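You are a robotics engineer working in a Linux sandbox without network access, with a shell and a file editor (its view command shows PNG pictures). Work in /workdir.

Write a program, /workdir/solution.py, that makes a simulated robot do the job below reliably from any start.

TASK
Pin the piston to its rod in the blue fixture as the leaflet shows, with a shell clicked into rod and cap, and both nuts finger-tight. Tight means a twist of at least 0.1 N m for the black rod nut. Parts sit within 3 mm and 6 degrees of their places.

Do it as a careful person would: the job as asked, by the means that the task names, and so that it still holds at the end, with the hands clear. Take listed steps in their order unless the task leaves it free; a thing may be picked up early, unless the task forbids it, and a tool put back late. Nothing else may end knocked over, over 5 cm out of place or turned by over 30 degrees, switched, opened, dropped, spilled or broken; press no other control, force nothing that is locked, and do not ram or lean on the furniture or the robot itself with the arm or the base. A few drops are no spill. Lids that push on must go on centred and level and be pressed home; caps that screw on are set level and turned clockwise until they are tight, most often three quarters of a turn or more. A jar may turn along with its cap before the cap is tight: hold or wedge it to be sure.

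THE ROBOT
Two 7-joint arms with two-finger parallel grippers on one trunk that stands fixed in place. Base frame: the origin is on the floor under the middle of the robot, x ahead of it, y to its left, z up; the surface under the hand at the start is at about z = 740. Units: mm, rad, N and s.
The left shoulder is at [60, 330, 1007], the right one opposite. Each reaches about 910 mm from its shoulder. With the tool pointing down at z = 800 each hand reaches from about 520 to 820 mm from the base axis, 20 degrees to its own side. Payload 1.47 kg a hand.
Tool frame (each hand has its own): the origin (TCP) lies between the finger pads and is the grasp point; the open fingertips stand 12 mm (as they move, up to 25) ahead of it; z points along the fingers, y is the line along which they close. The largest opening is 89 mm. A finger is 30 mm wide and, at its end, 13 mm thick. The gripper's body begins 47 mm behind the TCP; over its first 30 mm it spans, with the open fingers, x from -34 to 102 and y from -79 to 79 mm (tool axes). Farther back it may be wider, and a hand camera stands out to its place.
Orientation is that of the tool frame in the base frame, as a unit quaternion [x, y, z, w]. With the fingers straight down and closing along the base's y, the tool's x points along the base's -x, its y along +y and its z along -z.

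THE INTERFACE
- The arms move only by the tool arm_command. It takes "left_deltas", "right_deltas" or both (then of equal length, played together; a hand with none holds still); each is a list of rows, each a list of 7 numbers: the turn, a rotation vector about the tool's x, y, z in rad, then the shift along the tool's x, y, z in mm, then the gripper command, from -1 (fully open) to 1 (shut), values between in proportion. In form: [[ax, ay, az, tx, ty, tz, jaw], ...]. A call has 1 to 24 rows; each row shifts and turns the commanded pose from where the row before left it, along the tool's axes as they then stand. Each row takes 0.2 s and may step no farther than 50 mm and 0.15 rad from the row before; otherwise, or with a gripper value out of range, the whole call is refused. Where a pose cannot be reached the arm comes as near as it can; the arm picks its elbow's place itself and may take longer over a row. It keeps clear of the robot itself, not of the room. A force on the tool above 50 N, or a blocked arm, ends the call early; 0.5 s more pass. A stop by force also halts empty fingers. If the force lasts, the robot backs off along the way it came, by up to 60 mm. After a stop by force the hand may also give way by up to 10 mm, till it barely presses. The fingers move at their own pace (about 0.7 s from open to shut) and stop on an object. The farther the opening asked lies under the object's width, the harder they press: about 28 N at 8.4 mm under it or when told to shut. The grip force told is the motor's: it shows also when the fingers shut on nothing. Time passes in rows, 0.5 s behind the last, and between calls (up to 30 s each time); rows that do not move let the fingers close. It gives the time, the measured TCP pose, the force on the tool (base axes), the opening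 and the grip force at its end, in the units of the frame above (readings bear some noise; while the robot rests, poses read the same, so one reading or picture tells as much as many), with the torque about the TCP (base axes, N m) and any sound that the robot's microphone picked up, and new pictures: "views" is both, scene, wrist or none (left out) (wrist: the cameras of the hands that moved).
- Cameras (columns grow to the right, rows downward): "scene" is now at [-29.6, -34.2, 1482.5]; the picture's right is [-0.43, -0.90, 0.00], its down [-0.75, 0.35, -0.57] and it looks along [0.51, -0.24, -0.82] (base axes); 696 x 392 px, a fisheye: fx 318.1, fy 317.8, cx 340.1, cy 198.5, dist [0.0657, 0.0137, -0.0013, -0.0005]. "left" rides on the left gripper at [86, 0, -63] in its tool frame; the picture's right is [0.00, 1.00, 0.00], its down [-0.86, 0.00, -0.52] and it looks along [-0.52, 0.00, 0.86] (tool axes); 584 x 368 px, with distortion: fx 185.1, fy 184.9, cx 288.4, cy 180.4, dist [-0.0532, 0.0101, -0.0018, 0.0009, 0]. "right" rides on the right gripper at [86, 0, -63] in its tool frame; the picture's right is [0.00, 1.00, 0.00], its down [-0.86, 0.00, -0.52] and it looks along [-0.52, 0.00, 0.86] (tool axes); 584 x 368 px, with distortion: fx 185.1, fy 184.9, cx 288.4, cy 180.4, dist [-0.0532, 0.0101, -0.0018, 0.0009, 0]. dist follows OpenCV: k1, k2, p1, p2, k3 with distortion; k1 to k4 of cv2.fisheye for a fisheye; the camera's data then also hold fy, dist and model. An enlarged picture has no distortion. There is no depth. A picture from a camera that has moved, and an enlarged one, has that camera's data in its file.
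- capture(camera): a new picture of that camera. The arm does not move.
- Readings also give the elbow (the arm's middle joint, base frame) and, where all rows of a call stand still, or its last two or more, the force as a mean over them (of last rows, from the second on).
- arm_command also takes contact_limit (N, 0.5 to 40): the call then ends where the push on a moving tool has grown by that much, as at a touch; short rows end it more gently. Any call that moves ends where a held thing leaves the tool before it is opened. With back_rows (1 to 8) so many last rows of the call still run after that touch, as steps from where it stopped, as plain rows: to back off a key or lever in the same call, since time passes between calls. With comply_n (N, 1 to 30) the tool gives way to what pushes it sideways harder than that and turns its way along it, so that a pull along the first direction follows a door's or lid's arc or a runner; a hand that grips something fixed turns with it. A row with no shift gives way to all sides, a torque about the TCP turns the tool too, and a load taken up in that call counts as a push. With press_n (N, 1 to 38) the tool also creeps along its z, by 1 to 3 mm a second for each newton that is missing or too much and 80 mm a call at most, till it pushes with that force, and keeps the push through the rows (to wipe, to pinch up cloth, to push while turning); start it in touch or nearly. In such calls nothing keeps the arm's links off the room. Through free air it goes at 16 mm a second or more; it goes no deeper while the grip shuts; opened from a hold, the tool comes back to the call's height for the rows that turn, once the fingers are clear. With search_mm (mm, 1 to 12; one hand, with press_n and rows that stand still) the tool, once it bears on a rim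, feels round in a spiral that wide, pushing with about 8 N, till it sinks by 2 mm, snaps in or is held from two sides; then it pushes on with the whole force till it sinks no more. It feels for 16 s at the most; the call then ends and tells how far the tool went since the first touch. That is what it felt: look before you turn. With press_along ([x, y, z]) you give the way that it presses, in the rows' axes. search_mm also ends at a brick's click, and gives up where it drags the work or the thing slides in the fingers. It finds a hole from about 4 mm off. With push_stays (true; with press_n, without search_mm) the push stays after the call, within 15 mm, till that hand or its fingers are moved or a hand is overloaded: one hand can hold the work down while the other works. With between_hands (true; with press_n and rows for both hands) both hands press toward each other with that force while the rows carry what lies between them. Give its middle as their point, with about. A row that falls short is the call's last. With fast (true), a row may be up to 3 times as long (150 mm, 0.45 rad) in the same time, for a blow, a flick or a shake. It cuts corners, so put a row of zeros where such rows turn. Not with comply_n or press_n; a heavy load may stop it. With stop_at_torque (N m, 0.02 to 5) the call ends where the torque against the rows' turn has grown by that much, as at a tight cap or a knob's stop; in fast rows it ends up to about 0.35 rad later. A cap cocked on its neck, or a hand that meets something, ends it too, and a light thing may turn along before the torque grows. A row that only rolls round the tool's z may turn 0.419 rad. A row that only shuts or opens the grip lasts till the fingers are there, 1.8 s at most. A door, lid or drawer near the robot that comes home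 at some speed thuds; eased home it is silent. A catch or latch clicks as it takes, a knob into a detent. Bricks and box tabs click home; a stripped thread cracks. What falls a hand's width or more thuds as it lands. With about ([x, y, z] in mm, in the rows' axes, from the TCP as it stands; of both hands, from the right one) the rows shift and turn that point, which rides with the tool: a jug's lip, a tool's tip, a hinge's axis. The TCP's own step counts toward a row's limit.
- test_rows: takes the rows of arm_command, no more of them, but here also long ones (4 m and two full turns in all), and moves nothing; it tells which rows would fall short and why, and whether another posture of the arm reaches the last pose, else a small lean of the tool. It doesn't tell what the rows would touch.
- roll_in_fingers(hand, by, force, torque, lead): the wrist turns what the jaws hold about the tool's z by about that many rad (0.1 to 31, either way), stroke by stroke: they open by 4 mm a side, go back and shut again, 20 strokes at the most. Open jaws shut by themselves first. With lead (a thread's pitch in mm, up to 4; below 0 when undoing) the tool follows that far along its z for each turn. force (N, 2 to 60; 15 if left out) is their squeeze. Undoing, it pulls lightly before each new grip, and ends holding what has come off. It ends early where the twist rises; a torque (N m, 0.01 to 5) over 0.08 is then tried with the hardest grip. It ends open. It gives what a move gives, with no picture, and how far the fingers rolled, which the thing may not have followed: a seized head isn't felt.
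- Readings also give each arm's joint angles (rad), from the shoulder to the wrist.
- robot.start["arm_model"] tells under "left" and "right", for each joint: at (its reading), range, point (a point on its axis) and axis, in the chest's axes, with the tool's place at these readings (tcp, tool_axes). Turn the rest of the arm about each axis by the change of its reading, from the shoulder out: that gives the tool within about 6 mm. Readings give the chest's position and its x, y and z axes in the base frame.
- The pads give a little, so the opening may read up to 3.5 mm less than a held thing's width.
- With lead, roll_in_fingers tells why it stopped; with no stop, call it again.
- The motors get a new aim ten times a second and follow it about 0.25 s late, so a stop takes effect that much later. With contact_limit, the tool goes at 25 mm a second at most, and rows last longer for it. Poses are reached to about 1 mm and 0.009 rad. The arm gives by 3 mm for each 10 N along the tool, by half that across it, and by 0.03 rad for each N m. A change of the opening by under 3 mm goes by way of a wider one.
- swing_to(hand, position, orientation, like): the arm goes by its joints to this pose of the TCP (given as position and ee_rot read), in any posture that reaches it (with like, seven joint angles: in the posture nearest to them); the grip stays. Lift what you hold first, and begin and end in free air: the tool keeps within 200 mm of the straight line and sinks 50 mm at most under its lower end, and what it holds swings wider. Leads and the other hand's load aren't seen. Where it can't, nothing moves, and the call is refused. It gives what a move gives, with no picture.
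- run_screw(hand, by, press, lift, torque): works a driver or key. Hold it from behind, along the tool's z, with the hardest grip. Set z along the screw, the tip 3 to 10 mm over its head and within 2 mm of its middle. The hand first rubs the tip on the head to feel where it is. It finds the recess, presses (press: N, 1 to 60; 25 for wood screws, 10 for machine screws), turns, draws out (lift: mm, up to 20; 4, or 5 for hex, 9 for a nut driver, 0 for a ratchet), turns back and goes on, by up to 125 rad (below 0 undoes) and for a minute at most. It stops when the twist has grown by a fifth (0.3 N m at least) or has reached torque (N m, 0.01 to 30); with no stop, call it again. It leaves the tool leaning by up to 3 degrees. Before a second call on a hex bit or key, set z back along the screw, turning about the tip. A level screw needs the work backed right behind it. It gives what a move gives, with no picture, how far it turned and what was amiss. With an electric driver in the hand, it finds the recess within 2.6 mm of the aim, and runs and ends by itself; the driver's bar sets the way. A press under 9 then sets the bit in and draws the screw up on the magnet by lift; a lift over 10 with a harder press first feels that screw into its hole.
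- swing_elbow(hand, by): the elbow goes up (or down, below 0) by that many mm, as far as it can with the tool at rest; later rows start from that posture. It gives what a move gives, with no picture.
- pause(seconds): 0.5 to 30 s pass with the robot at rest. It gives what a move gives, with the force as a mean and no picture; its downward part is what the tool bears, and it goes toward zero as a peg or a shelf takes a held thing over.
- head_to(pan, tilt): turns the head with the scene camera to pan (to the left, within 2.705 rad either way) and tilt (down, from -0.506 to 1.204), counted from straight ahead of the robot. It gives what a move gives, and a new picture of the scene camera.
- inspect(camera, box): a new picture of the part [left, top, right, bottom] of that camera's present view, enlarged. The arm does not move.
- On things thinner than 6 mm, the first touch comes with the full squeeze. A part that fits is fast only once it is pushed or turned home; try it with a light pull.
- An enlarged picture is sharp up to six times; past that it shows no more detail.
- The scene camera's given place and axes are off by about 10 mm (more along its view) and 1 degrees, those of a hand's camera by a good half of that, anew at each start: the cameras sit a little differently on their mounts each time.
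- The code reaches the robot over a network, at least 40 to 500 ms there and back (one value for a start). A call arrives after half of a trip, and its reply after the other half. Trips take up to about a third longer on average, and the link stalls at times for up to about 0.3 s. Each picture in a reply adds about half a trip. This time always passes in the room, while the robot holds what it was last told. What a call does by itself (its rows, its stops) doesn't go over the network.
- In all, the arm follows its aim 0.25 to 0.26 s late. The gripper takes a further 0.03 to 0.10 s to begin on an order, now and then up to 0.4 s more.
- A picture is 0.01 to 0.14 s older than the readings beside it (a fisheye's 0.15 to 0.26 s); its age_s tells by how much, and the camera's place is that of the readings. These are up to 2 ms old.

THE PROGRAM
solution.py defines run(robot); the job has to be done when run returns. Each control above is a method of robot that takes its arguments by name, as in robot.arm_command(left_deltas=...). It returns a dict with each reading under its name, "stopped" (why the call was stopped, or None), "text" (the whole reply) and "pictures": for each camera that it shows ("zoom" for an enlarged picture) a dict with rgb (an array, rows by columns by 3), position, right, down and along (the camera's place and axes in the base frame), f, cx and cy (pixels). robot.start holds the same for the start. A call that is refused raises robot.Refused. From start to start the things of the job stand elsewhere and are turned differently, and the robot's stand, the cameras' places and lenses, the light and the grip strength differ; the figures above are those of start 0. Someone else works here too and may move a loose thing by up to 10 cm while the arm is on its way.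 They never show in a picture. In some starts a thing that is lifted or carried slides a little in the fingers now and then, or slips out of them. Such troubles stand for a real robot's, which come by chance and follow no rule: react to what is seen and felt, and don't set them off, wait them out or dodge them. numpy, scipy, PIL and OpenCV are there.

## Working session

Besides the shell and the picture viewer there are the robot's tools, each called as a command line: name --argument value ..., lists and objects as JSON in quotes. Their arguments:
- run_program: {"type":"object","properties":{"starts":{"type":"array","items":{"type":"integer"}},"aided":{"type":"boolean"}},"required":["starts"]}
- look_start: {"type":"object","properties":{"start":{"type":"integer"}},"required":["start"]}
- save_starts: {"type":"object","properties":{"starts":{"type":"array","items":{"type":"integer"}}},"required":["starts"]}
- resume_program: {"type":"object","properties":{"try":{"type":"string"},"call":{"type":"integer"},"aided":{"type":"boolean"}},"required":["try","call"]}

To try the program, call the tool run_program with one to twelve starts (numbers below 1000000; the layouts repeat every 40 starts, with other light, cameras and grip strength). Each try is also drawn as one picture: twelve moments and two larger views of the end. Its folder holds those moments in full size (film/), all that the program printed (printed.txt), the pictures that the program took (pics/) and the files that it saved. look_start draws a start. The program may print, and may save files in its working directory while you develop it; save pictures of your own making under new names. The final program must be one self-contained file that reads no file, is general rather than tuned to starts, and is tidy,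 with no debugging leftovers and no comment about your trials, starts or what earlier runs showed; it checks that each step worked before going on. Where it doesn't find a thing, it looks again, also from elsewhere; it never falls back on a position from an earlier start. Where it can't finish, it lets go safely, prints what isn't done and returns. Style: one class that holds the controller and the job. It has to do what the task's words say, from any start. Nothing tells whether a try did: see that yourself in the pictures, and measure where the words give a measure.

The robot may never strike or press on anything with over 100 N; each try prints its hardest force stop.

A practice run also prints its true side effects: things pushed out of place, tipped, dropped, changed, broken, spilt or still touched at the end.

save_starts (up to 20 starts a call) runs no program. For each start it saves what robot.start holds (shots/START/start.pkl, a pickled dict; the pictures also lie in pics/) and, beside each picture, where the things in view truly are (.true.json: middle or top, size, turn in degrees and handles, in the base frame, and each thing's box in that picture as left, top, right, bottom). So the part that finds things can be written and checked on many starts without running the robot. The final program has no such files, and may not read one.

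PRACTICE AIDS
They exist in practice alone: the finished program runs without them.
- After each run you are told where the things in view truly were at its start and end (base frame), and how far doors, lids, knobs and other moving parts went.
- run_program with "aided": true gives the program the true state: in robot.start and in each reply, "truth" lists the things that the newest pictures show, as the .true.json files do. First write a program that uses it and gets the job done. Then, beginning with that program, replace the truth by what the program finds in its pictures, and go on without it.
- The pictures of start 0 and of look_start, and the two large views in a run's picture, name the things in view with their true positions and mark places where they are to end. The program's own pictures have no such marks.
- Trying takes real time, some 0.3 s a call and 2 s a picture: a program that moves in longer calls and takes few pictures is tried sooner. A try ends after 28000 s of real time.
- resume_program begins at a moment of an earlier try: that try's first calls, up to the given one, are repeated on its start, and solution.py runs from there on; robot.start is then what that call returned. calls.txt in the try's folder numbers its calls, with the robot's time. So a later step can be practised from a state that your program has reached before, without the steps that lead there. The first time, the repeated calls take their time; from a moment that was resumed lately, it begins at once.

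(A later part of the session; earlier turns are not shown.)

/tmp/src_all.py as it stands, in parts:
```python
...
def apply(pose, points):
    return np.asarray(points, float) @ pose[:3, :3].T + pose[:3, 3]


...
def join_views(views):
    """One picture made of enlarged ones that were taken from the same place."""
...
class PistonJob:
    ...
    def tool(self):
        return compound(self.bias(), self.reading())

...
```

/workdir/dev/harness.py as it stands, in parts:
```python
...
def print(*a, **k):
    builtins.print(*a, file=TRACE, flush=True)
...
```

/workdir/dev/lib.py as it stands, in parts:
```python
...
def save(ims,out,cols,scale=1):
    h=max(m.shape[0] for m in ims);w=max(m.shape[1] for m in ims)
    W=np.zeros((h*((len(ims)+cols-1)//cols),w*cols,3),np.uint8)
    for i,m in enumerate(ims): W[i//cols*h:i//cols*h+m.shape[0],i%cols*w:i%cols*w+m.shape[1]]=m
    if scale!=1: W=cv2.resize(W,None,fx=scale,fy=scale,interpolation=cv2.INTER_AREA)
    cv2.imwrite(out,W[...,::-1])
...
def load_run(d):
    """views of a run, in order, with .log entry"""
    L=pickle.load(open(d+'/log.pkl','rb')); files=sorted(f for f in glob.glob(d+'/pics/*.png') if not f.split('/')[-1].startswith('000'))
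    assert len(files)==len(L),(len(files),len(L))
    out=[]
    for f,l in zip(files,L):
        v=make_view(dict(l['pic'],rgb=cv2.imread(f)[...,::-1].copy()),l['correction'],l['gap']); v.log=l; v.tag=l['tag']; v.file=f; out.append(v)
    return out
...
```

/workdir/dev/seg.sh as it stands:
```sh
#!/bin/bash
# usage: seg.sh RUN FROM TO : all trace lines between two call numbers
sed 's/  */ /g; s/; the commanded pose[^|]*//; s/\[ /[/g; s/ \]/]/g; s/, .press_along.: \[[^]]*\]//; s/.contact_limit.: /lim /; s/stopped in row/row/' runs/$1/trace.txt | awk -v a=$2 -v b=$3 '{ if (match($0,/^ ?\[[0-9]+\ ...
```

run_program --starts '[3,6,10,11,14,16,17,18,20,22,33,34]' --aided true

```text
start 3: the program ran to its end; ended at 515 s after 303 calls; force stops 0; side effects: none; picture: runs/028_start3/film.png
truly, at the start (base frame, mm): piston middle [457.0, -323.0, 765.0], turned 52.0 degrees; connecting rod middle [572.0, -133.0, 750.0], turned -118.0 degrees; piston pin middle [460.0, -422.0, 767.0], turned -90.0 degrees; rod cap middle [441.0, -211.0, 754.0], turned -98.0 degrees; bearing shell middle [380.0, -156.0, 750.0], turned -108.0 degrees; bearing shell middle [381.0, -273.0, 750.0], turned -95.0 degrees; black rod nut middle [330.0, -258.0, 745.0], turned -8.0 degrees; black rod nut middle [371.0, -393.0, 745.0], turned 122.0 degrees; air line plug middle [350.0, -22.0, 746.0], turned 90.0 degrees; air line plug middle [390.0, -22.0, 746.0], turned 90.0 degrees; air line plug middle [430.0, -22.0, 746.0], turned 90.0 degrees; air line plug middle [470.0, -22.0, 746.0], turned 90.0 degrees; air line plug middle [510.0, -22.0, 746.0], turned 90.0 degrees
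truly, at the end (base frame, mm): piston middle [600.0, -322.0, 769.0], turned 91.0 degrees; connecting rod middle [707.0, -234.0, 813.0], turned -98.0 degrees; piston pin middle [460.0, -422.0, 767.0], turned -90.0 degrees; rod cap middle [441.0, -211.0, 754.0], turned -98.0 degrees; bearing shell middle [380.0, -156.0, 750.0], turned -108.0 degrees; bearing shell middle [381.0, -273.0, 750.0], turned -95.0 degrees; black rod nut middle [330.0, -258.0, 745.0], turned -8.0 degrees; black rod nut middle [371.0, -393.0, 745.0], turned 122.0 degrees; valve bridge middle [465.0, 480.0, 748.0], turned -86.0 degrees; valve bridge middle [465.0, 530.0, 748.0], turned -94.0 degrees; piston and rod leaflet middle [832.0, -312.0, 953.0], turned -90.0 degrees; black valve spring middle [435.0, 612.0, 761.0], turned 60.0 degrees; rocker shaft middle [615.0, 460.0, 753.0], turned -90.0 degrees; air line plug middle [470.0, -22.0, 746.0], turned 90.0 degrees; air line plug middle [430.0, -22.0, 746.0], turned 90.0 degrees; air line plug middle [510.0, -22.0, 746.0], turned 90.0 degrees
gave up seat_rod1

start 6: the program ran to its end; ended at 1120 s after 795 calls; force stops 0; side effects: pr rod was dropped, not set down; picture: runs/028_start6/film.png
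truly, at the start (base frame, mm): piston middle [554.0, -239.0, 765.0], turned 45.0 degrees; connecting rod middle [677.0, -97.0, 750.0], turned -72.0 degrees; piston pin middle [510.0, -371.0, 767.0], turned -90.0 degrees; rod cap middle [496.0, -64.0, 754.0], turned -117.0 degrees; bearing shell middle [497.0, -146.0, 750.0], turned -115.0 degrees; bearing shell middle [415.0, -302.0, 750.0], turned -58.0 degrees; black rod nut middle [440.0, -361.0, 745.0], turned 125.0 degrees; black rod nut middle [427.0, -434.0, 745.0], turned 50.0 degrees; air line plug middle [400.0, 28.0, 746.0], turned 90.0 degrees; air line plug middle [440.0, 28.0, 746.0], turned 90.0 degrees; air line plug middle [480.0, 28.0, 746.0], turned 90.0 degrees; air line plug middle [520.0, 28.0, 746.0], turned 90.0 degrees; air line plug middle [560.0, 28.0, 746.0], turned 90.0 degrees
truly, at the end (base frame, mm): piston middle [650.0, -272.0, 769.0], turned 90.0 degrees; connecting rod middle [650.0, -272.0, 847.0], turned -90.0 degrees; piston pin middle [651.0, -272.0, 772.0], turned 90.0 degrees; rod cap middle [496.0, -64.0, 754.0], turned -117.0 degrees; bearing shell middle [642.0, -274.0, 786.0], turned 99.0 degrees; bearing shell middle [650.0, -272.0, 883.0], turned -90.0 degrees; black rod nut middle [440.0, -361.0, 745.0], turned 125.0 degrees; black rod nut middle [427.0, -434.0, 745.0], turned 50.0 degrees; piston and rod leaflet middle [885.0, -260.0, 953.0], turned -89.0 degrees; valve bridge middle [515.0, 530.0, 748.0], turned -86.0 degrees; valve bridge middle [515.0, 580.0, 748.0], turned -94.0 degrees; air line plug middle [520.0, 28.0, 746.0], turned 90.0 degrees; air line plug middle [480.0, 28.0, 746.0], turned 90.0 degrees; air line plug middle [560.0, 28.0, 746.0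], turned 90.0 degrees; air line plug middle [440.0, 28.0, 746.0], turned 90.0 degrees
gave up line_cap4

start 10: the program ran to its end; ended at 893 s after 535 calls; force stops 0; side effects: none; picture: runs/028_start10/film.png
truly, at the start (base frame, mm): piston middle [527.0, -210.0, 765.0], turned 86.0 degrees; connecting rod middle [727.0, -109.0, 750.0], turned -88.0 degrees; piston pin middle [560.0, -372.0, 767.0], turned -90.0 degrees; rod cap middle [519.0, -113.0, 754.0], turned -73.0 degrees; bearing shell middle [450.0, -109.0, 750.0], turned -89.0 degrees; bearing shell middle [478.0, -299.0, 750.0], turned -70.0 degrees; black rod nut middle [497.0, -373.0, 745.0], turned 146.0 degrees; black rod nut middle [670.0, -361.0, 745.0], turned 89.0 degrees; air line plug middle [450.0, 28.0, 746.0], turned 90.0 degrees; air line plug middle [490.0, 28.0, 746.0], turned 90.0 degrees; air line plug middle [530.0, 28.0, 746.0], turned 90.0 degrees; air line plug middle [570.0, 28.0, 746.0], turned 90.0 degrees; air line plug middle [610.0, 28.0, 746.0], turned 90.0 degrees
truly, at the end (base frame, mm): piston middle [700.0, -272.0, 769.0], turned 90.0 degrees; connecting rod middle [700.0, -272.0, 847.0], turned 90.0 degrees; piston pin middle [587.0, -491.0, 743.0], turned -90.0 degrees; rod cap middle [519.0, -113.0, 754.0], turned -73.0 degrees; bearing shell middle [450.0, -109.0, 750.0], turned -89.0 degrees; bearing shell middle [478.0, -299.0, 750.0], turned -70.0 degrees; black rod nut middle [497.0, -373.0, 745.0], turned 146.0 degrees; black rod nut middle [670.0, -361.0, 745.0], turned 89.0 degrees; piston and rod leaflet middle [929.0, -242.0, 953.0], turned -91.0 degrees; valve bridge middle [565.0, 530.0, 748.0], turned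 -86.0 degrees; air line plug middle [610.0, 28.0, 746.0], turned 90.0 degrees; air line plug middle [570.0, 28.0, 746.0], turned 90.0 degrees; air line plug middle [530.0, 28.0, 746.0], turned 90.0 degrees; valve bridge middle [565.0, 580.0, 748.0], turned -94.0 degrees; air line plug middle [490.0, 28.0, 746.0], turned 90.0 degrees
gave up seat_pin2

start 11: the program ran to its end; ended at 397 s after 306 calls; force stops 0; side effects: pr rod on the floor; picture: runs/028_start11/film.png
truly, at the start (base frame, mm): piston middle [477.0, -362.0, 765.0], turned 173.0 degrees; connecting rod middle [628.0, -206.0, 750.0], turned -90.0 degrees; piston pin middle [510.0, -472.0, 767.0], turned -90.0 degrees; rod cap middle [629.0, -110.0, 754.0], turned -38.0 degrees; bearing shell middle [379.0, -208.0, 750.0], turned -88.0 degrees; bearing shell middle [414.0, -211.0, 750.0], turned -85.0 degrees; black rod nut middle [647.0, -497.0, 745.0], turned -83.0 degrees; black rod nut middle [440.0, -259.0, 745.0], turned -97.0 degrees; air line plug middle [400.0, -72.0, 746.0], turned 90.0 degrees; air line plug middle [440.0, -72.0, 746.0], turned 90.0 degrees; air line plug middle [480.0, -72.0, 746.0], turned 90.0 degrees; air line plug middle [520.0, -72.0, 746.0], turned 90.0 degrees; air line plug middle [560.0, -72.0, 746.0], turned 90.0 degrees
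truly, at the end (base frame, mm): piston middle [650.0, -371.0, 769.0], turned -90.0 degrees; connecting rod middle [-200.0, -334.0, 10.0], turned -130.0 degrees; piston pin middle [510.0, -472.0, 767.0], turned -90.0 degrees; rod cap middle [629.0, -110.0, 754.0], turned -38.0 degrees; bearing shell middle [379.0, -208.0, 750.0], turned -88.0 degrees; bearing shell middle [414.0, -211.0, 750.0], turned -85.0 degrees; black rod nut middle [647.0, -497.0, 745.0], turned -83.0 degrees; black rod nut middle [440.0, -259.0, 745.0], turned -97.0 degrees; valve bridge middle [515.0, 430.0, 748.0], turned -86.0 degrees; valve bridge middle [515.0, 480.0, 748.0], turned -94.0 degrees; piston and rod leaflet middle [869.0, -340.0, 953.0], turned -90.0 degrees; black valve spring middle [485.0, 562.0, 761.0], turned 60.0 degrees; black valve spring middle [485.0, 619.0, 761.0], turned 10.0 degrees; air line plug middle [520.0, -72.0, 746.0], turned 90.0 degrees; air line plug middle [480.0, -72.0, 746.0], turned 90.0 degrees; air line plug middle [560.0, -72.0, 746.0], turned 90.0 degrees
gave up seat_rod1

start 14: the program ran to its end; ended at 671 s after 408 calls; force stops 0; side effects: none; picture: runs/028_start14/film.png
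truly, at the start (base frame, mm): piston middle [597.0, -605.0, 765.0], turned 80.0 degrees; connecting rod middle [551.0, -266.0, 750.0], turned -67.0 degrees; piston pin middle [460.0, -522.0, 767.0], turned -90.0 degrees; rod cap middle [436.0, -414.0, 754.0], turned 86.0 degrees; bearing shell middle [389.0, -252.0, 750.0], turned -80.0 degrees; bearing shell middle [487.0, -415.0, 750.0], turned -58.0 degrees; black rod nut middle [409.0, -171.0, 745.0], turned -166.0 degrees; black rod nut middle [524.0, -365.0, 745.0], turned 20.0 degrees; air line plug middle [390.0, -122.0, 746.0], turned 90.0 degrees; air line plug middle [350.0, -122.0, 746.0], turned 90.0 degrees; air line plug middle [430.0, -122.0, 746.0], turned 90.0 degrees; air line plug middle [470.0, -122.0, 746.0], turned 90.0 degrees; air line plug middle [510.0, -122.0, 746.0], turned 90.0 degrees
truly, at the end (base frame, mm): piston middle [599.0, -422.0, 769.0], turned 88.0 degrees; connecting rod middle [622.0, -422.0, 859.0], turned 59.0 degrees; piston pin middle [460.0, -522.0, 767.0], turned -90.0 degrees; rod cap middle [436.0, -414.0, 754.0], turned 86.0 degrees; bearing shell middle [389.0, -252.0, 750.0], turned -80.0 degrees; bearing shell middle [413.0, -321.0, 750.0], turned -60.0 degrees; black rod nut middle [409.0, -171.0, 745.0], turned -166.0 degrees; black rod nut middle [524.0, -365.0, 745.0], turned 20.0 degrees; valve bridge middle [465.0, 380.0, 748.0], turned -86.0 degrees; valve bridge middle [465.0, 430.0, 748.0], turned -94.0 degrees; black valve spring middle [435.0, 512.0, 761.0], turned 60.0 degrees; black valve spring middle [435.0, 569.0, 761.0], turned 10.0 degrees; piston and rod leaflet middle [827.0, -404.0, 953.0], turned -88.0 degrees; black valve spring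 middle [435.0, 626.0, 761.0], turned -40.0 degrees; rocker shaft middle [615.0, 360.0, 753.0], turned -90.0 degrees; air line plug middle [470.0, -122.0, 746.0], turned 90.0 degrees
gave up seat_rod1

start 16: the program ran to its end; ended at 220 s after 129 calls; force stops 0; side effects: none; picture: runs/028_start16/film.png
truly, at the start (base frame, mm): piston middle [315.0, -410.0, 765.0], turned -108.0 degrees; connecting rod middle [520.0, -93.0, 750.0], turned -69.0 degrees; piston pin middle [410.0, -371.0, 767.0], turned -90.0 degrees; rod cap middle [411.0, -258.0, 754.0], turned -124.0 degrees; bearing shell middle [378.0, -69.0, 750.0], turned -101.0 degrees; bearing shell middle [298.0, -306.0, 750.0], turned -118.0 degrees; black rod nut middle [488.0, -413.0, 745.0], turned 66.0 degrees; black rod nut middle [316.0, -191.0, 745.0], turned 128.0 degrees; air line plug middle [380.0, 28.0, 746.0], turned 90.0 degrees; air line plug middle [420.0, 28.0, 746.0], turned 90.0 degrees; air line plug middle [340.0, 28.0, 746.0], turned 90.0 degrees; air line plug middle [460.0, 28.0, 746.0], turned 90.0 degrees; air line plug middle [300.0, 28.0, 746.0], turned 90.0 degrees
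truly, at the end (base frame, mm): piston middle [471.0, -171.0, 765.0], turned -90.0 degrees; connecting rod middle [520.0, -93.0, 750.0], turned -69.0 degrees; piston pin middle [410.0, -371.0, 767.0], turned -90.0 degrees; rod cap middle [411.0, -258.0, 754.0], turned -124.0 degrees; bearing shell middle [378.0, -69.0, 750.0], turned -101.0 degrees; bearing shell middle [298.0, -306.0, 750.0], turned -118.0 degrees; black rod nut middle [488.0, -413.0, 745.0], turned 66.0 degrees; black rod nut middle [316.0, -191.0, 745.0], turned 128.0 degrees; air line plug middle [460.0, 28.0, 746.0], turned 90.0 degrees; air line plug middle [420.0, 28.0, 746.0], turned 90.0 degrees; air line plug middle [380.0, 28.0, 746.0], turned 90.0 degrees; air line plug middle [340.0, 28.0, 746.0], turned 90.0 degrees; air line plug middle [300.0, 28.0, 746.0], turned 90.0 degrees; piston and rod leaflet middle [774.0, -245.0, 953.0], turned -92.0 degrees; valve bridge middle [415.0, 530.0, 748.0], turned -86.0 degrees; valve bridge middle [415.0, 580.0, 748.0], turned -94.0 degrees
gave up seat_piston0

start 17: the program ran to its end; ended at 571 s after 311 calls; force stops 0; side effects: none; picture: runs/028_start17/film.png
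truly, at the start (base frame, mm): piston middle [512.0, -259.0, 765.0], turned -168.0 degrees; connecting rod middle [594.0, -97.0, 750.0], turned -88.0 degrees; piston pin middle [510.0, -371.0, 767.0], turned -90.0 degrees; rod cap middle [412.0, -269.0, 754.0], turned -109.0 degrees; bearing shell middle [424.0, -107.0, 750.0], turned -70.0 degrees; bearing shell middle [432.0, -169.0, 750.0], turned -81.0 degrees; black rod nut middle [699.0, -384.0, 745.0], turned 110.0 degrees; black rod nut middle [547.0, -417.0, 745.0], turned 151.0 degrees; air line plug middle [400.0, 28.0, 746.0], turned 90.0 degrees; air line plug middle [440.0, 28.0, 746.0], turned 90.0 degrees; air line plug middle [480.0, 28.0, 746.0], turned 90.0 degrees; air line plug middle [520.0, 28.0, 746.0], turned 90.0 degrees; air line plug middle [560.0, 28.0, 746.0], turned 90.0 degrees
truly, at the end (base frame, mm): piston middle [650.0, -271.0, 769.0], turned -90.0 degrees; connecting rod middle [696.0, -173.0, 784.0], turned -82.0 degrees; piston pin middle [510.0, -371.0, 767.0], turned -90.0 degrees; rod cap middle [412.0, -269.0, 754.0], turned -109.0 degrees; bearing shell middle [424.0, -107.0, 750.0], turned -70.0 degrees; bearing shell middle [432.0, -169.0, 750.0], turned -81.0 degrees; black rod nut middle [699.0, -384.0, 745.0], turned 110.0 degrees; black rod nut middle [547.0, -417.0, 745.0], turned 151.0 degrees; piston and rod leaflet middle [880.0, -270.0, 953.0], turned -90.0 degrees; valve bridge middle [515.0, 530.0, 748.0], turned -86.0 degrees; valve bridge middle [515.0, 580.0, 748.0], turned -94.0 degrees; air line plug middle [520.0, 28.0, 746.0], turned 90.0 degrees; air line plug middle [480.0, 28.0, 746.0], turned 90.0 degrees; air line plug middle [560.0, 28.0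, 746.0], turned 90.0 degrees; air line plug middle [440.0, 28.0, 746.0], turned 90.0 degrees
gave up seat_rod1

start 18: the program ran to its end; ended at 570 s after 346 calls; force stops 0; side effects: none; picture: runs/028_start18/film.png
truly, at the start (base frame, mm): piston middle [512.0, -283.0, 765.0], turned 159.0 degrees; connecting rod middle [651.0, -114.0, 750.0], turned -75.0 degrees; piston pin middle [510.0, -372.0, 767.0], turned -90.0 degrees; rod cap middle [654.0, -388.0, 754.0], turned 29.0 degrees; bearing shell middle [470.0, -162.0, 750.0], turned -106.0 degrees; bearing shell middle [397.0, -99.0, 750.0], turned -74.0 degrees; black rod nut middle [569.0, -211.0, 745.0], turned -1.0 degrees; black rod nut middle [630.0, -8.0, 745.0], turned 98.0 degrees; air line plug middle [480.0, 28.0, 746.0], turned 90.0 degrees; air line plug middle [440.0, 28.0, 746.0], turned 90.0 degrees; air line plug middle [520.0, 28.0, 746.0], turned 90.0 degrees; air line plug middle [400.0, 28.0, 746.0], turned 90.0 degrees; air line plug middle [560.0, 28.0, 746.0], turned 90.0 degrees
truly, at the end (base frame, mm): piston middle [650.0, -272.0, 769.0], turned -90.0 degrees; connecting rod middle [720.0, -196.0, 793.0], turned -100.0 degrees; piston pin middle [510.0, -372.0, 767.0], turned -90.0 degrees; rod cap middle [654.0, -388.0, 754.0], turned 29.0 degrees; bearing shell middle [470.0, -162.0, 750.0], turned -106.0 degrees; bearing shell middle [397.0, -99.0, 750.0], turned -74.0 degrees; black rod nut middle [569.0, -211.0, 745.0], turned -1.0 degrees; black rod nut middle [630.0, -8.0, 745.0], turned 98.0 degrees; valve bridge middle [515.0, 530.0, 748.0], turned -86.0 degrees; piston and rod leaflet middle [893.0, -270.0, 953.0], turned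 -92.0 degrees; valve bridge middle [515.0, 580.0, 748.0], turned -94.0 degrees; air line plug middle [520.0, 28.0, 746.0], turned 90.0 degrees; air line plug middle [480.0, 28.0, 746.0], turned 90.0 degrees; air line plug middle [560.0, 28.0, 746.0], turned 90.0 degrees; air line plug middle [440.0, 28.0, 746.0], turned 90.0 degrees
gave up seat_rod1

start 20: the program ran to its end; ended at 1088 s after 628 calls; force stops 0; side effects: none; picture: runs/028_start20/film.png
truly, at the start (base frame, mm): piston middle [507.0, -236.0, 765.0], turned -75.0 degrees; connecting rod middle [677.0, -77.0, 750.0], turned -107.0 degrees; piston pin middle [510.0, -372.0, 767.0], turned -90.0 degrees; rod cap middle [455.0, -103.0, 754.0], turned -109.0 degrees; bearing shell middle [391.0, -45.0, 750.0], turned -72.0 degrees; bearing shell middle [416.0, -193.0, 750.0], turned -58.0 degrees; black rod nut middle [665.0, 20.0, 745.0], turned -175.0 degrees; black rod nut middle [715.0, -197.0, 745.0], turned 82.0 degrees; air line plug middle [480.0, 28.0, 746.0], turned 90.0 degrees; air line plug middle [440.0, 28.0, 746.0], turned 90.0 degrees; air line plug middle [520.0, 28.0, 746.0], turned 90.0 degrees; air line plug middle [400.0, 28.0, 746.0], turned 90.0 degrees; air line plug middle [560.0, 28.0, 746.0], turned 90.0 degrees
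truly, at the end (base frame, mm): piston middle [650.0, -271.0, 769.0], turned -91.0 degrees; connecting rod middle [650.0, -271.0, 847.0], turned -91.0 degrees; piston pin middle [651.0, -271.0, 771.0], turned 89.0 degrees; rod cap middle [649.0, -271.0, 908.0], turned 89.0 degrees; bearing shell middle [650.0, -271.0, 883.0], turned -91.0 degrees; bearing shell middle [649.0, -271.0, 904.0], turned 89.0 degrees; black rod nut middle [650.0, -303.0, 926.0], turned 9.0 degrees; black rod nut middle [651.0, -239.0, 926.0], turned 69.0 degrees; piston and rod leaflet middle [878.0, -256.0, 953.0], turned -89.0 degrees; valve bridge middle [515.0, 530.0, 748.0], turned -86.0 degrees; valve bridge middle [515.0, 580.0, 748.0], turned -94.0 degrees; air line plug middle [520.0, 28.0, 746.0], turned 90.0 degrees; air line plug middle [560.0, 28.0, 746.0], turned 90.0 degrees; air line plug middle [480.0, 28.0, 746.0], turned 90.0 degrees; air line plug middle [440.0, 28.0, 746.0], turned 90.0 degrees; black valve spring middle [485.0, 662.0, 761.0], turned 60.0 degrees

start 22: the program ran to its end; ended at 1010 s after 605 calls; force stops 0; side effects: none; picture: runs/028_start22/film.png
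truly, at the start (base frame, mm): piston middle [438.0, -270.0, 765.0], turned 36.0 degrees; connecting rod middle [504.0, -114.0, 750.0], turned -100.0 degrees; piston pin middle [460.0, -372.0, 767.0], turned -90.0 degrees; rod cap middle [577.0, 2.0, 754.0], turned 35.0 degrees; bearing shell middle [325.0, -164.0, 750.0], turned -90.0 degrees; bearing shell middle [376.0, -157.0, 750.0], turned -80.0 degrees; black rod nut middle [613.0, -197.0, 745.0], turned 112.0 degrees; black rod nut middle [363.0, -393.0, 745.0], turned 144.0 degrees; air line plug middle [390.0, 28.0, 746.0], turned 90.0 degrees; air line plug middle [430.0, 28.0, 746.0], turned 90.0 degrees; air line plug middle [350.0, 28.0, 746.0], turned 90.0 degrees; air line plug middle [470.0, 28.0, 746.0], turned 90.0 degrees; air line plug middle [510.0, 28.0, 746.0], turned 90.0 degrees
truly, at the end (base frame, mm): piston middle [600.0, -271.0, 769.0], turned 90.0 degrees; connecting rod middle [600.0, -271.0, 847.0], turned -90.0 degrees; piston pin middle [601.0, -271.0, 771.0], turned -90.0 degrees; rod cap middle [577.0, 2.0, 754.0], turned 35.0 degrees; bearing shell middle [577.0, 3.0, 760.0], turned 35.0 degrees; bearing shell middle [600.0, -271.0, 883.0], turned -90.0 degrees; black rod nut middle [613.0, -197.0, 745.0], turned 112.0 degrees; black rod nut middle [363.0, -393.0, 745.0], turned 144.0 degrees; valve bridge middle [465.0, 530.0, 748.0], turned -86.0 degrees; piston and rod leaflet middle [828.0, -257.0, 953.0], turned -92.0 degrees; valve bridge middle [465.0, 580.0, 748.0], turned -94.0 degrees; air line plug middle [470.0, 28.0, 746.0], turned 90.0 degrees; air line plug middle [430.0, 28.0, 746.0], turned 90.0 degrees; air line plug middle [510.0, 28.0, 746.0], turned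 90.0 degrees; black valve spring middle [435.0, 662.0, 761.0], turned 60.0 degrees; air line plug middle [390.0, 28.0, 746.0], turned 90.0 degrees
gave up line_cap4

start 33: the program ran to its end; ended at 1295 s after 710 calls; force stops 0; side effects: none; picture: runs/028_start33/film.png
truly, at the start (base frame, mm): piston middle [445.0, -322.0, 765.0], turned -98.0 degrees; connecting rod middle [492.0, -164.0, 750.0], turned -86.0 degrees; piston pin middle [460.0, -422.0, 767.0], turned -90.0 degrees; rod cap middle [372.0, -450.0, 754.0], turned -113.0 degrees; bearing shell middle [468.0, -79.0, 750.0], turned -62.0 degrees; bearing shell middle [345.0, -207.0, 750.0], turned -104.0 degrees; black rod nut middle [364.0, -266.0, 745.0], turned 139.0 degrees; black rod nut middle [516.0, -449.0, 745.0], turned -8.0 degrees; air line plug middle [470.0, -22.0, 746.0], turned 90.0 degrees; air line plug middle [430.0, -22.0, 746.0], turned 90.0 degrees; air line plug middle [510.0, -22.0, 746.0], turned 90.0 degrees; air line plug middle [390.0, -22.0, 746.0], turned 90.0 degrees; air line plug middle [350.0, -22.0, 746.0], turned 90.0 degrees; air line chart middle [827.0, 147.0, 953.0], turned -90.0 degrees
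truly, at the end (base frame, mm): piston middle [600.0, -322.0, 769.0], turned -90.0 degrees; connecting rod middle [600.0, -323.0, 847.0], turned -91.0 degrees; piston pin middle [600.0, -322.0, 772.0], turned 90.0 degrees; rod cap middle [600.0, -323.0, 908.0], turned 89.0 degrees; bearing shell middle [600.0, -323.0, 883.0], turned -91.0 degrees; bearing shell middle [600.0, -323.0, 904.0], turned 89.0 degrees; black rod nut middle [600.0, -291.0, 926.0], turned 130.0 degrees; black rod nut middle [567.0, -291.0, 749.0], turned -30.0 degrees; valve bridge middle [465.0, 480.0, 748.0], turned -86.0 degrees; valve bridge middle [465.0, 530.0, 748.0], turned -94.0 degrees; piston and rod leaflet middle [827.0, -306.0, 953.0], turned -90.0 degrees; black valve spring middle [435.0, 612.0, 761.0], turned 60.0 degrees; air line plug middle [470.0, -22.0, 746.0], turned 90.0 degrees; rocker shaft middle [615.0, 460.0, 753.0], turned -90.0 degrees; air line plug middle [510.0, -22.0, 746.0], turned 90.0 degrees; air line plug middle [430.0, -22.0, 746.0], turned 90.0 degrees
gave up lambda7

start 34: the program ran to its end; ended at 452 s after 376 calls; force stops 0; side effects: none; picture: runs/028_start34/film.png
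truly, at the start (base frame, mm): piston middle [414.0, -393.0, 765.0], turned 47.0 degrees; connecting rod middle [661.0, -244.0, 750.0], turned -72.0 degrees; piston pin middle [510.0, -471.0, 767.0], turned -90.0 degrees; rod cap middle [650.0, -145.0, 754.0], turned -11.0 degrees; bearing shell middle [417.0, -200.0, 750.0], turned -98.0 degrees; bearing shell middle [470.0, -226.0, 750.0], turned -81.0 degrees; black rod nut middle [507.0, -176.0, 745.0], turned 45.0 degrees; black rod nut middle [405.0, -296.0, 745.0], turned -73.0 degrees; air line plug middle [440.0, -72.0, 746.0], turned 90.0 degrees; air line plug middle [480.0, -72.0, 746.0], turned 90.0 degrees; air line plug middle [400.0, -72.0, 746.0], turned 90.0 degrees; air line plug middle [520.0, -72.0, 746.0], turned 90.0 degrees; air line plug middle [560.0, -72.0, 746.0], turned 90.0 degrees
truly, at the end (base frame, mm): piston middle [651.0, -371.0, 769.0], turned 90.0 degrees; connecting rod middle [650.0, -371.0, 847.0], turned -90.0 degrees; piston pin middle [532.0, -472.0, 762.0], turned -101.0 degrees; rod cap middle [650.0, -145.0, 754.0], turned -11.0 degrees; bearing shell middle [417.0, -200.0, 750.0], turned -98.0 degrees; bearing shell middle [470.0, -226.0, 750.0], turned -81.0 degrees; black rod nut middle [507.0, -176.0, 745.0], turned 45.0 degrees; black rod nut middle [405.0, -296.0, 745.0], turned -73.0 degrees; valve bridge middle [515.0, 430.0, 748.0], turned -86.0 degrees; valve bridge middle [515.0, 480.0, 748.0], turned -94.0 degrees; black valve spring middle [485.0, 562.0, 761.0], turned 60.0 degrees; piston and rod leaflet middle [882.0, -346.0, 953.0], turned -90.0 degrees; black valve spring middle [485.0, 619.0, 761.0], turned 10.0 degrees; air line plug middle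 [520.0, -72.0, 746.0], turned 90.0 degrees; air line plug middle [480.0, -72.0, 746.0], turned 90.0 degrees; air line plug middle [560.0, -72.0, 746.0], turned 90.0 degrees
gave up seat_pin2
```

```bash
cd /workdir; cat > dev/drops.sh <<'E'
#!/bin/bash
for d in $(ls -d runs/$1_start* | sort -t t -k3 -n); do echo "== ${d#*start}"; grep -E "^DROP|^LANDED|Trouble|Not done|is done|Error|^  \[" $d/trace.txt | awk '/^  \[/{n=$1; next} {print n, $0}' | grep -v "has slipped" | sed -E 's/  +/ /g; s/\.[0-9]+//g; s/Trouble: (the )?//; s/Not done.*/NOT DONE/' | uniq -f1 -c | sed -E 's/^ *1 //; s/^ *([0-9]+) /x\1 /' | cut -c1-170; done
E
bash dev/drops.sh 028
```

```text
== 3
[65] DROP piston [-41 -0 5 0 0 0. ]
[88] LANDED piston [([1, -0, 30], 91, 0)]
[104] DROP rod [ 13 166 68 21 87 -21]
[113] LANDED rod [([-25, 188, 11], -117, 90)]
[132] DROP rod [ 70 80 308 16 28 -14]
[167] LANDED rod [([108, 88, 74], -98, 41)]
x6 [167] rod is not to be seen.
[303] NOT DONE
== 6
[64] DROP piston [-69 -1 31 -0 0 -0]
[66] a move ended 27 mm short (None).
[90] LANDED piston [([-142, 10, 26], 31, 0)]
[112] DROP piston [-73 72 78 6 4 0]
[128] LANDED piston [([-76, 72, 26], 87, 0)]
[202] DROP rod [-47 96 167 -1 48 -4 ]
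[214] LANDED rod [([-18, 93, 13], -91, 89)]
[257] DROP rod [ 20 148 159 9 71 -27]
[270] LANDED rod [([0, 155, 11], -114, 90)]
[289] DROP rod [-96 97 218 -1 80 -16]
[324] LANDED rod [([-125, 98, 11], -99, 90)]
x8 [596] shell is not to be seen.
[795] NOT DONE
== 10
[54] piston is not where it should be.
[193] DROP rod [-43 121 191 -38 23 29]
[206] LANDED rod [([16, 140, 11], -51, 90)]
[285] DROP rod [-44 59 187 1 24 -9]
[299] LANDED rod [([-1, 133, 11], 115, 90)]
[363] DROP pin [-139 -94 73 1 -0 -179 ]
[390] LANDED pin [([-112, -220, 4], -90, 90)]
x7 [390] pin is not to be seen.
[535] NOT DONE
== 11
[123] DROP rod [-49 -0 205 0 -0 0 ]
[139] LANDED rod [([-163, -5, 11], -86, 90)]
[162] DROP rod [-26 0 203 0 -0 0]
[179] LANDED rod [([-409, 58, -409], 131, 52), ([-485, 22, -655], -7, 124), ([-664, -127, -591], -68, 67), ([-794, -167, -672], -54, 56)]
[181] rod is not where it was set.
x5 [205] rod is not to be seen.
[306] NOT DONE
== 14
[173] DROP rod [ -4 173 22 -17 88 17]
[175] a move ended 27 mm short (None).
[202] LANDED rod [([-50, 107, 13], -22, 89)]
[257] DROP rod [-13 -0 199 -0 0 -0]
[275] LANDED rod [([21, -1, 120], 59, 18)]
[277] rod is not where it was set.
x5 [303] rod is not to be seen.
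[408] NOT DONE
== 16
[125] DROP piston [-77 95 63 12 9 -1]
x10 [128] no clear way leads there.
[129] NOT DONE
== 17
[73] DROP piston [-61 0 4 -0 0 0 ]
[91] LANDED piston [([-1, -1, 30], -90, 0)]
x6 [170] rod is not to be seen.
[311] NOT DONE
== 18
[141] DROP rod [ 48 85 291 5 53 -15]
[177] LANDED rod [([70, 76, 54], -100, 60)]
x7 [177] rod is not to be seen.
[346] NOT DONE
== 20
[178] DROP pin [-139 -99 41 -0 -0 -179]
[189] LANDED pin [([-140, -101, 27], -90, 90)]
[295] DROP shell [ 0 0 171 0 0 0]
[308] LANDED shell [([-1, -1, 146], -89, 0), ([-235, 78, 11], -58, 0)]
[628] The job is done.
== 22
[163] DROP pin [-139 -100 54 -0 -0 -179]
[177] LANDED pin [([-73, -72, 10], -160, 90)]
[193] DROP pin [-84 -71 58 -2 2 109]
[207] LANDED pin [([-76, -86, 10], -159, 90)]
[229] DROP pin [-138 9 49 0 0 59]
[243] LANDED pin [([-136, 10, 10], -32, 90)]
[257] pin has slid in the fingers.
[422] fingers cannot get at the shell.
x7 [453] cap is not to be seen.
[605] NOT DONE
== 33
[46] piston is not where it should be.
[325] DROP cap [-146 74 89 -0 -0 123]
[334] LANDED cap [([-146, 75, 15], -145, 0)]
[388] DROP cap [ -0 -0 198 -0 -179 0]
[398] LANDED cap [([1, 1, 169], 90, 180)]
[427] DROP nut [-32 29 219 0. 0 0]
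[459] LANDED nut [([-236, 57, 6], 139, 0), ([-33, 32, 10], -30, 0)]
x8 [523] nut is not to be seen.
[710] NOT DONE
== 34
[49] piston is not where it should be.
[193] DROP pin [-139 -100 67 0 0 -0]
[228] LANDED pin [([-119, -100, 23], -101, 58)]
x7 [228] pin is not to be seen.
[376] NOT DONE
```

```bash
cd /workdir && W=210 bash dev/seg.sh 028_start11 158 182; echo; W=200 bash dev/seg.sh 028_start16 121 129 | head -14; echo; W=220 bash dev/seg.sh 028_start22 395 424 | grep -v "glide\|swing"
```

```text
>> hand rod share 0.75 n477 change [-0.24 0.14 -0.47 -0.03 -0.15 -0.33] at [-210.98 -10.35 48.88 125.1 4.23 -125.1] [([-163.4, -6.2, 49.7], -86.0, 90)]
 [159] t230 arm_c n24 at [-70.01 -1.48 204.82] F[0.6 0.1 -4.7] M[-0.01 0.03 -0.01] gap 80.2 
 [160] t232 arm_c n2 at [-61.11 -0.17 200.22] F[0.3 0.5 -3.7] M[-0.02 0.04 -0.03] gap 80.2 
>> hand rod share 0.74 n476 change [0.27 0.32 0.07 -0.17 0.02 -0.] at [-50.21 -0.61 206.2 0.01 -0.33 -0.37] [([-49.4, -0.0, 159.7], 90.0, 0)]
 [162] t234 arm_c n2 at [-37.2 0.05 198.02] F[0. -1. -3.9] M[-0.01 0.07 0.] gap 80.2 
DROP rod [-26.35 0.03 203.68 0.05 -0.14 0.16]
 [163] t235 arm_c n1 at [-37. -0.05 198.32] F[-0.9 -0.2 1.4] M[-0.01 0.04 0.01] gap 88.9 
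 [164] t237 arm_c n1 at [-37.1 -0.45 199.62] F[-1.5 -1.6 3.2] M[-0.12 -0.01 -0.02] gap 73.8 
Trouble: the rod has slipped.
== snapshot trouble164 call 164
 [165] t238 arm_c n1 at [-37. -0.35 199.62] F[-1.1 -1.3 3.7] M[-0.17 -0.04 -0.02] gap 73.8 
 [166] t240 arm_c n6 at [-60.2 0.13 197.42] F[0.3 -0.3 -3.7] M[0. -0.22 -0.03] gap 69.7 
 [167] t242 arm_c n2 at [-71.72 12.81 244.82] F[0.6 -0.3 -3.8] M[-0.05 -0.2 0.02] gap 69.7 
 [168] t243 swing n0 at [-44.42 9.74 236.02] F[0.2 0.4 -3.6] M[-0.02 -0.24 0.01] gap 69.7 dq 0.05 q [-0.47 0.12 0.38 2.63 -0.08 -0.74 -0.05] 
 [169] t244 swing n0 at [-28.31 6.56 237.52] F[-0.4 -0.9 -5.2] M[0.01 -0.29 0.02] gap 69.7 dq 0.11 q [-0.47 0.05 0.38 2.53 -0.07 -0.44 -0.04] 
 [170] t246 swing n0 at [-23.81 5.67 247.22] F[0.1 0.6 -5.1] M[-0.04 -0.34 0.01] gap 69.7 dq 0.15 q [-0.45 -0.02 0.37 2.44 -0.1 -0.13 0.01] 
 [171] t247 swing n0 at [-30.51 7.16 264.72] F[-0.1 -0.6 -3.5] M[0. -0.34 -0.02] gap 69.7 dq 0.01 q [-0.22 -0.08 0.15 2.34 -0.05 0.18 -0.03] 
 [172] t248 swing n0 at [-52.12 11.93 287.32] F[0. -0.4 -4.2] M[-0.01 -0.36 -0.01] gap 69.7 dq 0.04 q [-0.2 -0.15 0.15 2.25 -0. 0.48 -0.05] 
 [173] t249 swing n0 at [-84.83 19.8 315.22] F[0.4 -0.2 -4.4] M[-0.05 -0.35 -0.01] gap 69.7 dq 0.01 q [-0.11 -0.21 0.07 2.15 -0. 0.79 -0.04] 
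 [174] t251 swing n0 at [-131.24 29.85 347.52] F[1. 0.4 -4.4] M[0.02 -0.37 0.03] gap 69.9 dq 0.01 q [-0.04 -0.28 0.01 2.06 0.02 1.09 -0.04] 
 [175] t252 arm_c n1 at [-131.14 29.85 347.72] F[0.7 0.1 -0.1] M[-0.01 -0.04 -0.03] gap 88.5 heard: thud, thud
>> survey cap[-20. 262. 14.] pin[-141. -100. 28.] shell[-271. 164. 11.] shell[-235. 161. 11.] nut[-3. -126. 5.] nut[-210. 113. 5.]
LANDED rod [([-409.0, 58.0, -409.0], 131.0, 52), ([-485.0, 22.0, -655.0], -7.0, 124), ([-664.0, -127.0, -591.0], -68.0, 67), ([-794.0, -167.0, -672.0], -54.0, 56)]
 [180] t256 arm_c n7 at [-38.59 0.02 217.95] F[-0.2 0.4 0.6] M[-0.03 0.01 0.] gap 88.5 heard: thud
>> see rod share 0.26 n262 change [0.74 0.69 -0.36 -0. 0.46 -0.08] at [0.74 0.69 152.94 -0. 0.46 -0.08] [([-849.4, 37.1, -729.3], -130.0, 90)]
Trouble: the rod is not where it was set.
== snapshot trouble181 call 181
 [182] t259 arm_c n7 at [-131.22 30.2 349.67] F[-0.1 -1.1 0.7] M[-0.03 0.03 -0.02] gap 88.5 

 [121] t194 swing n0 at [-144.89 170.5 200.08] F[0.1 0. -2.1] M[0. -0.03 0.] gap 71.2 dq 0.03 q [0.71 -0.17 -0.08 2.31 -0.12 0.98 1.3] 
 [122] t195 swing n0 at [-128.24 185.16 162.08] F[-0.5 -0.1 -1.9] M[0. -0.01 0.] gap 71.2 dq 0.03 q [0.72 -0.12 -0.14 2.42 0.01 0.68 1.] 
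 [123] t196 swing n0 at [-107.31 178.33 133.28] F[0.5 0.2 -2.7] M[-0.04 -0.02 -0.02] gap 71.2 dq 0.09 q [0.73 -0.08 -0.19 2.54 0.13 0.38 0.73] 
 [124] t198 swing n0 at [-86. 144.9 112.18] F[0.2 -0.4 -2.3] M[-0.04 0.01 0.] gap 71.2 dq 0.15 q [0.74 -0.04 -0.24 2.65 0.29 0.08 0.41] 
 [125] t199 swing n0 at [-74.61 87.84 99.48] F[0.1 0.7 -2.4] M[0.03 0.02 0.02] gap 71.2 dq 0.17 q [0.72 0. -0.26 2.77 0.4 -0.21 0.14] 
DROP piston [-77.68 95.8 63.27 12.41 9.3 -1.42]
 [126] t200 arm_c n1 at [-73.11 88.14 99.48] F[-0.1 -0.4 -0.1] M[-0.02 -0.01 0.] gap 88.7 
 [127] t201 arm_c n1 at [-73.31 88.14 99.38] F[-0.2 -0.3 -0.6] M[0. 0.02 -0.02] gap 0.4 
Trouble: the piston has slipped.
== snapshot trouble127 call 127
 [128] t202 arm_c n1 at [-73.31 88.14 99.38] F[-0.2 0.6 -0.6] M[0.02 0.03 -0.01] gap 0.4 
Trouble: no clear way leads there.
== snapshot trouble128 call 128
Trouble: no clear way leads there.

 [395] t643 arm_c n1 at [-274.24 108.89 64.05] F[0. -0.5 0.] M[0. 0. -0.03] gap 27.6 
 [396] t644 arm_c n1 at [-274.34 110.39 61.25] F[0. 0.1 0.6] M[-0.02 0.01 -0.01] gap 27.6 
 [397] t646 arm_c n7 {lim 5} at [-275.75 108.49 28.75] F[0.9 0. 0.5] M[-0.01 -0.03 -0.04] gap 27.6 
 [398] t648 arm_c n2 {lim 5} at [-275.55 108.59 25.95] F[0.3 0. -0.2] M[0.02 0.02 0.02] gap 27.6 
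 [399] t649 arm_c n1 at [-275.54 108.69 26.05] F[-0.1 -0.7 0.1] M[-0.01 0.02 0.04] gap 16.6 
 [400] t651 arm_c n3 at [-275.54 109.39 67.55] F[0.4 -0.2 -0.8] M[-0.04 0. 0.01] gap 16.6 
>> hand shell share 1.00 n160 change [0.74 -0.1 0.28 -0.02 0.21 -0.03] at [-275.64 110.35 62.84 0.21 0.01 -0.47] [([-275.0, 109.7, 52.8], -90.0, 0), ([0.6, 0.5, 143.8], -90.0, 0)]
 [402] t653 arm_c n2 at [-259.81 93.62 87.05] F[0.7 0.4 0.3] M[0.03 0.02 0.] gap 16.6 
 [414] t673 arm_c n2 at [-22.42 273.29 103.04] F[0.2 -1.2 0.3] M[-0.02 0.03 0.03] gap 16.6 
>> hand shell share 1.00 n159 change [0.89 0.94 0.5 0.07 0.27 -0.08] at [-23.94 273.4 98.12 0.38 0.18 124.6] [([-23.2, 273.6, 87.8], 35.0, 0), ([0.6, 0.5, 143.8], -90.0, 0)]
>> see cap share 0.87 n270 change [1.33 -0.42 0.05 0.06 -0.13 -0.04] at [-21.34 274.25 28.21 -0.1 -0.14 124.47] [([-21.2, 273.6, 14.8], 35.0, 0)]
 [417] t676 arm_c n5 at [-21.22 276.38 54.04] F[0. -0.2 0.2] M[-0.05 0. -0.03] gap 16.6 
 [418] t678 arm_c n1 at [-22.04 273.58 50.74] F[-0.7 0.3 -0.9] M[0.03 0.01 0.02] gap 16.6 
 [419] t679 arm_c n1 at [-21.94 273.68 48.04] F[-0.6 -0.7 0.8] M[0. 0. -0.03] gap 16.6 
 [420] t682 arm_c n16 {lim 3} at [-21.24 273.88 38.44] F[0.1 0.4 0.2] M[-0.02 -0.01 -0.01] gap 16.6 row 14 : TOUCH
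>> felt True shell [-21.44 273.75 33.98 -0.3 -0.22 124.52]
 [421] t684 arm_c n1 at [-21.14 273.88 38.44] F[0.3 0.4 0.7] M[0.02 -0.02 -0.01] gap 27.4 
 [422] t686 arm_c n5 at [-21.23 274.38 103.44] F[0.1 -0.1 -0.4] M[0.02 0.01 0.] gap 27.4 
Trouble: the fingers cannot get at the shell.
== snapshot trouble422 call 422
```

```bash
cd /workdir && cat > /tmp/a5.py <<'E'
exec(open('/workdir/dev/lib.py').read())
def surveys(run):
    V=load_run('runs/'+run); out=[]; i=0
    while i<len(V):
        if V[i].tag=='over' and i+3<len(V) and all(v.tag=='over' for v in V[i:i+4]): out.append(V[i:i+4]); i+=4
        else: i+=1
    return out
if __name__=='__main__':
  ims=[]
  for s,n in ((3,167),(17,170),(18,177),(14,275),(10,390),(34,228),(33,459),(6,596)):
    S=surveys(f'028_start{s}'); k=[i for i,x in enumerate(S) if x[-1].log['n']<=n][-1]
    b=S[k][0].log['bench']
    while norm(apply(inv(b),S[k][0].tool[:3,3])[:2]-(-130,30))>60: k-=1
    v=join_views(S[k]); print(s,S[k][0].log['n'],v.rgb.shape); ims.append(cv2.resize(v.rgb,(560,420),interpolation=cv2.INTER_AREA))
  save(ims,'/tmp/v.png',3)
E
python3 /tmp/a5.py
```

```text
3 142 (774, 1249, 3)
17 145 (776, 1254, 3)
18 152 (774, 1254, 3)
14 272 (762, 1229, 3)
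10 387 (740, 1482, 3)
34 207 (767, 1231, 3)
33 435 (773, 1250, 3)
6 571 (773, 1249, 3)
```

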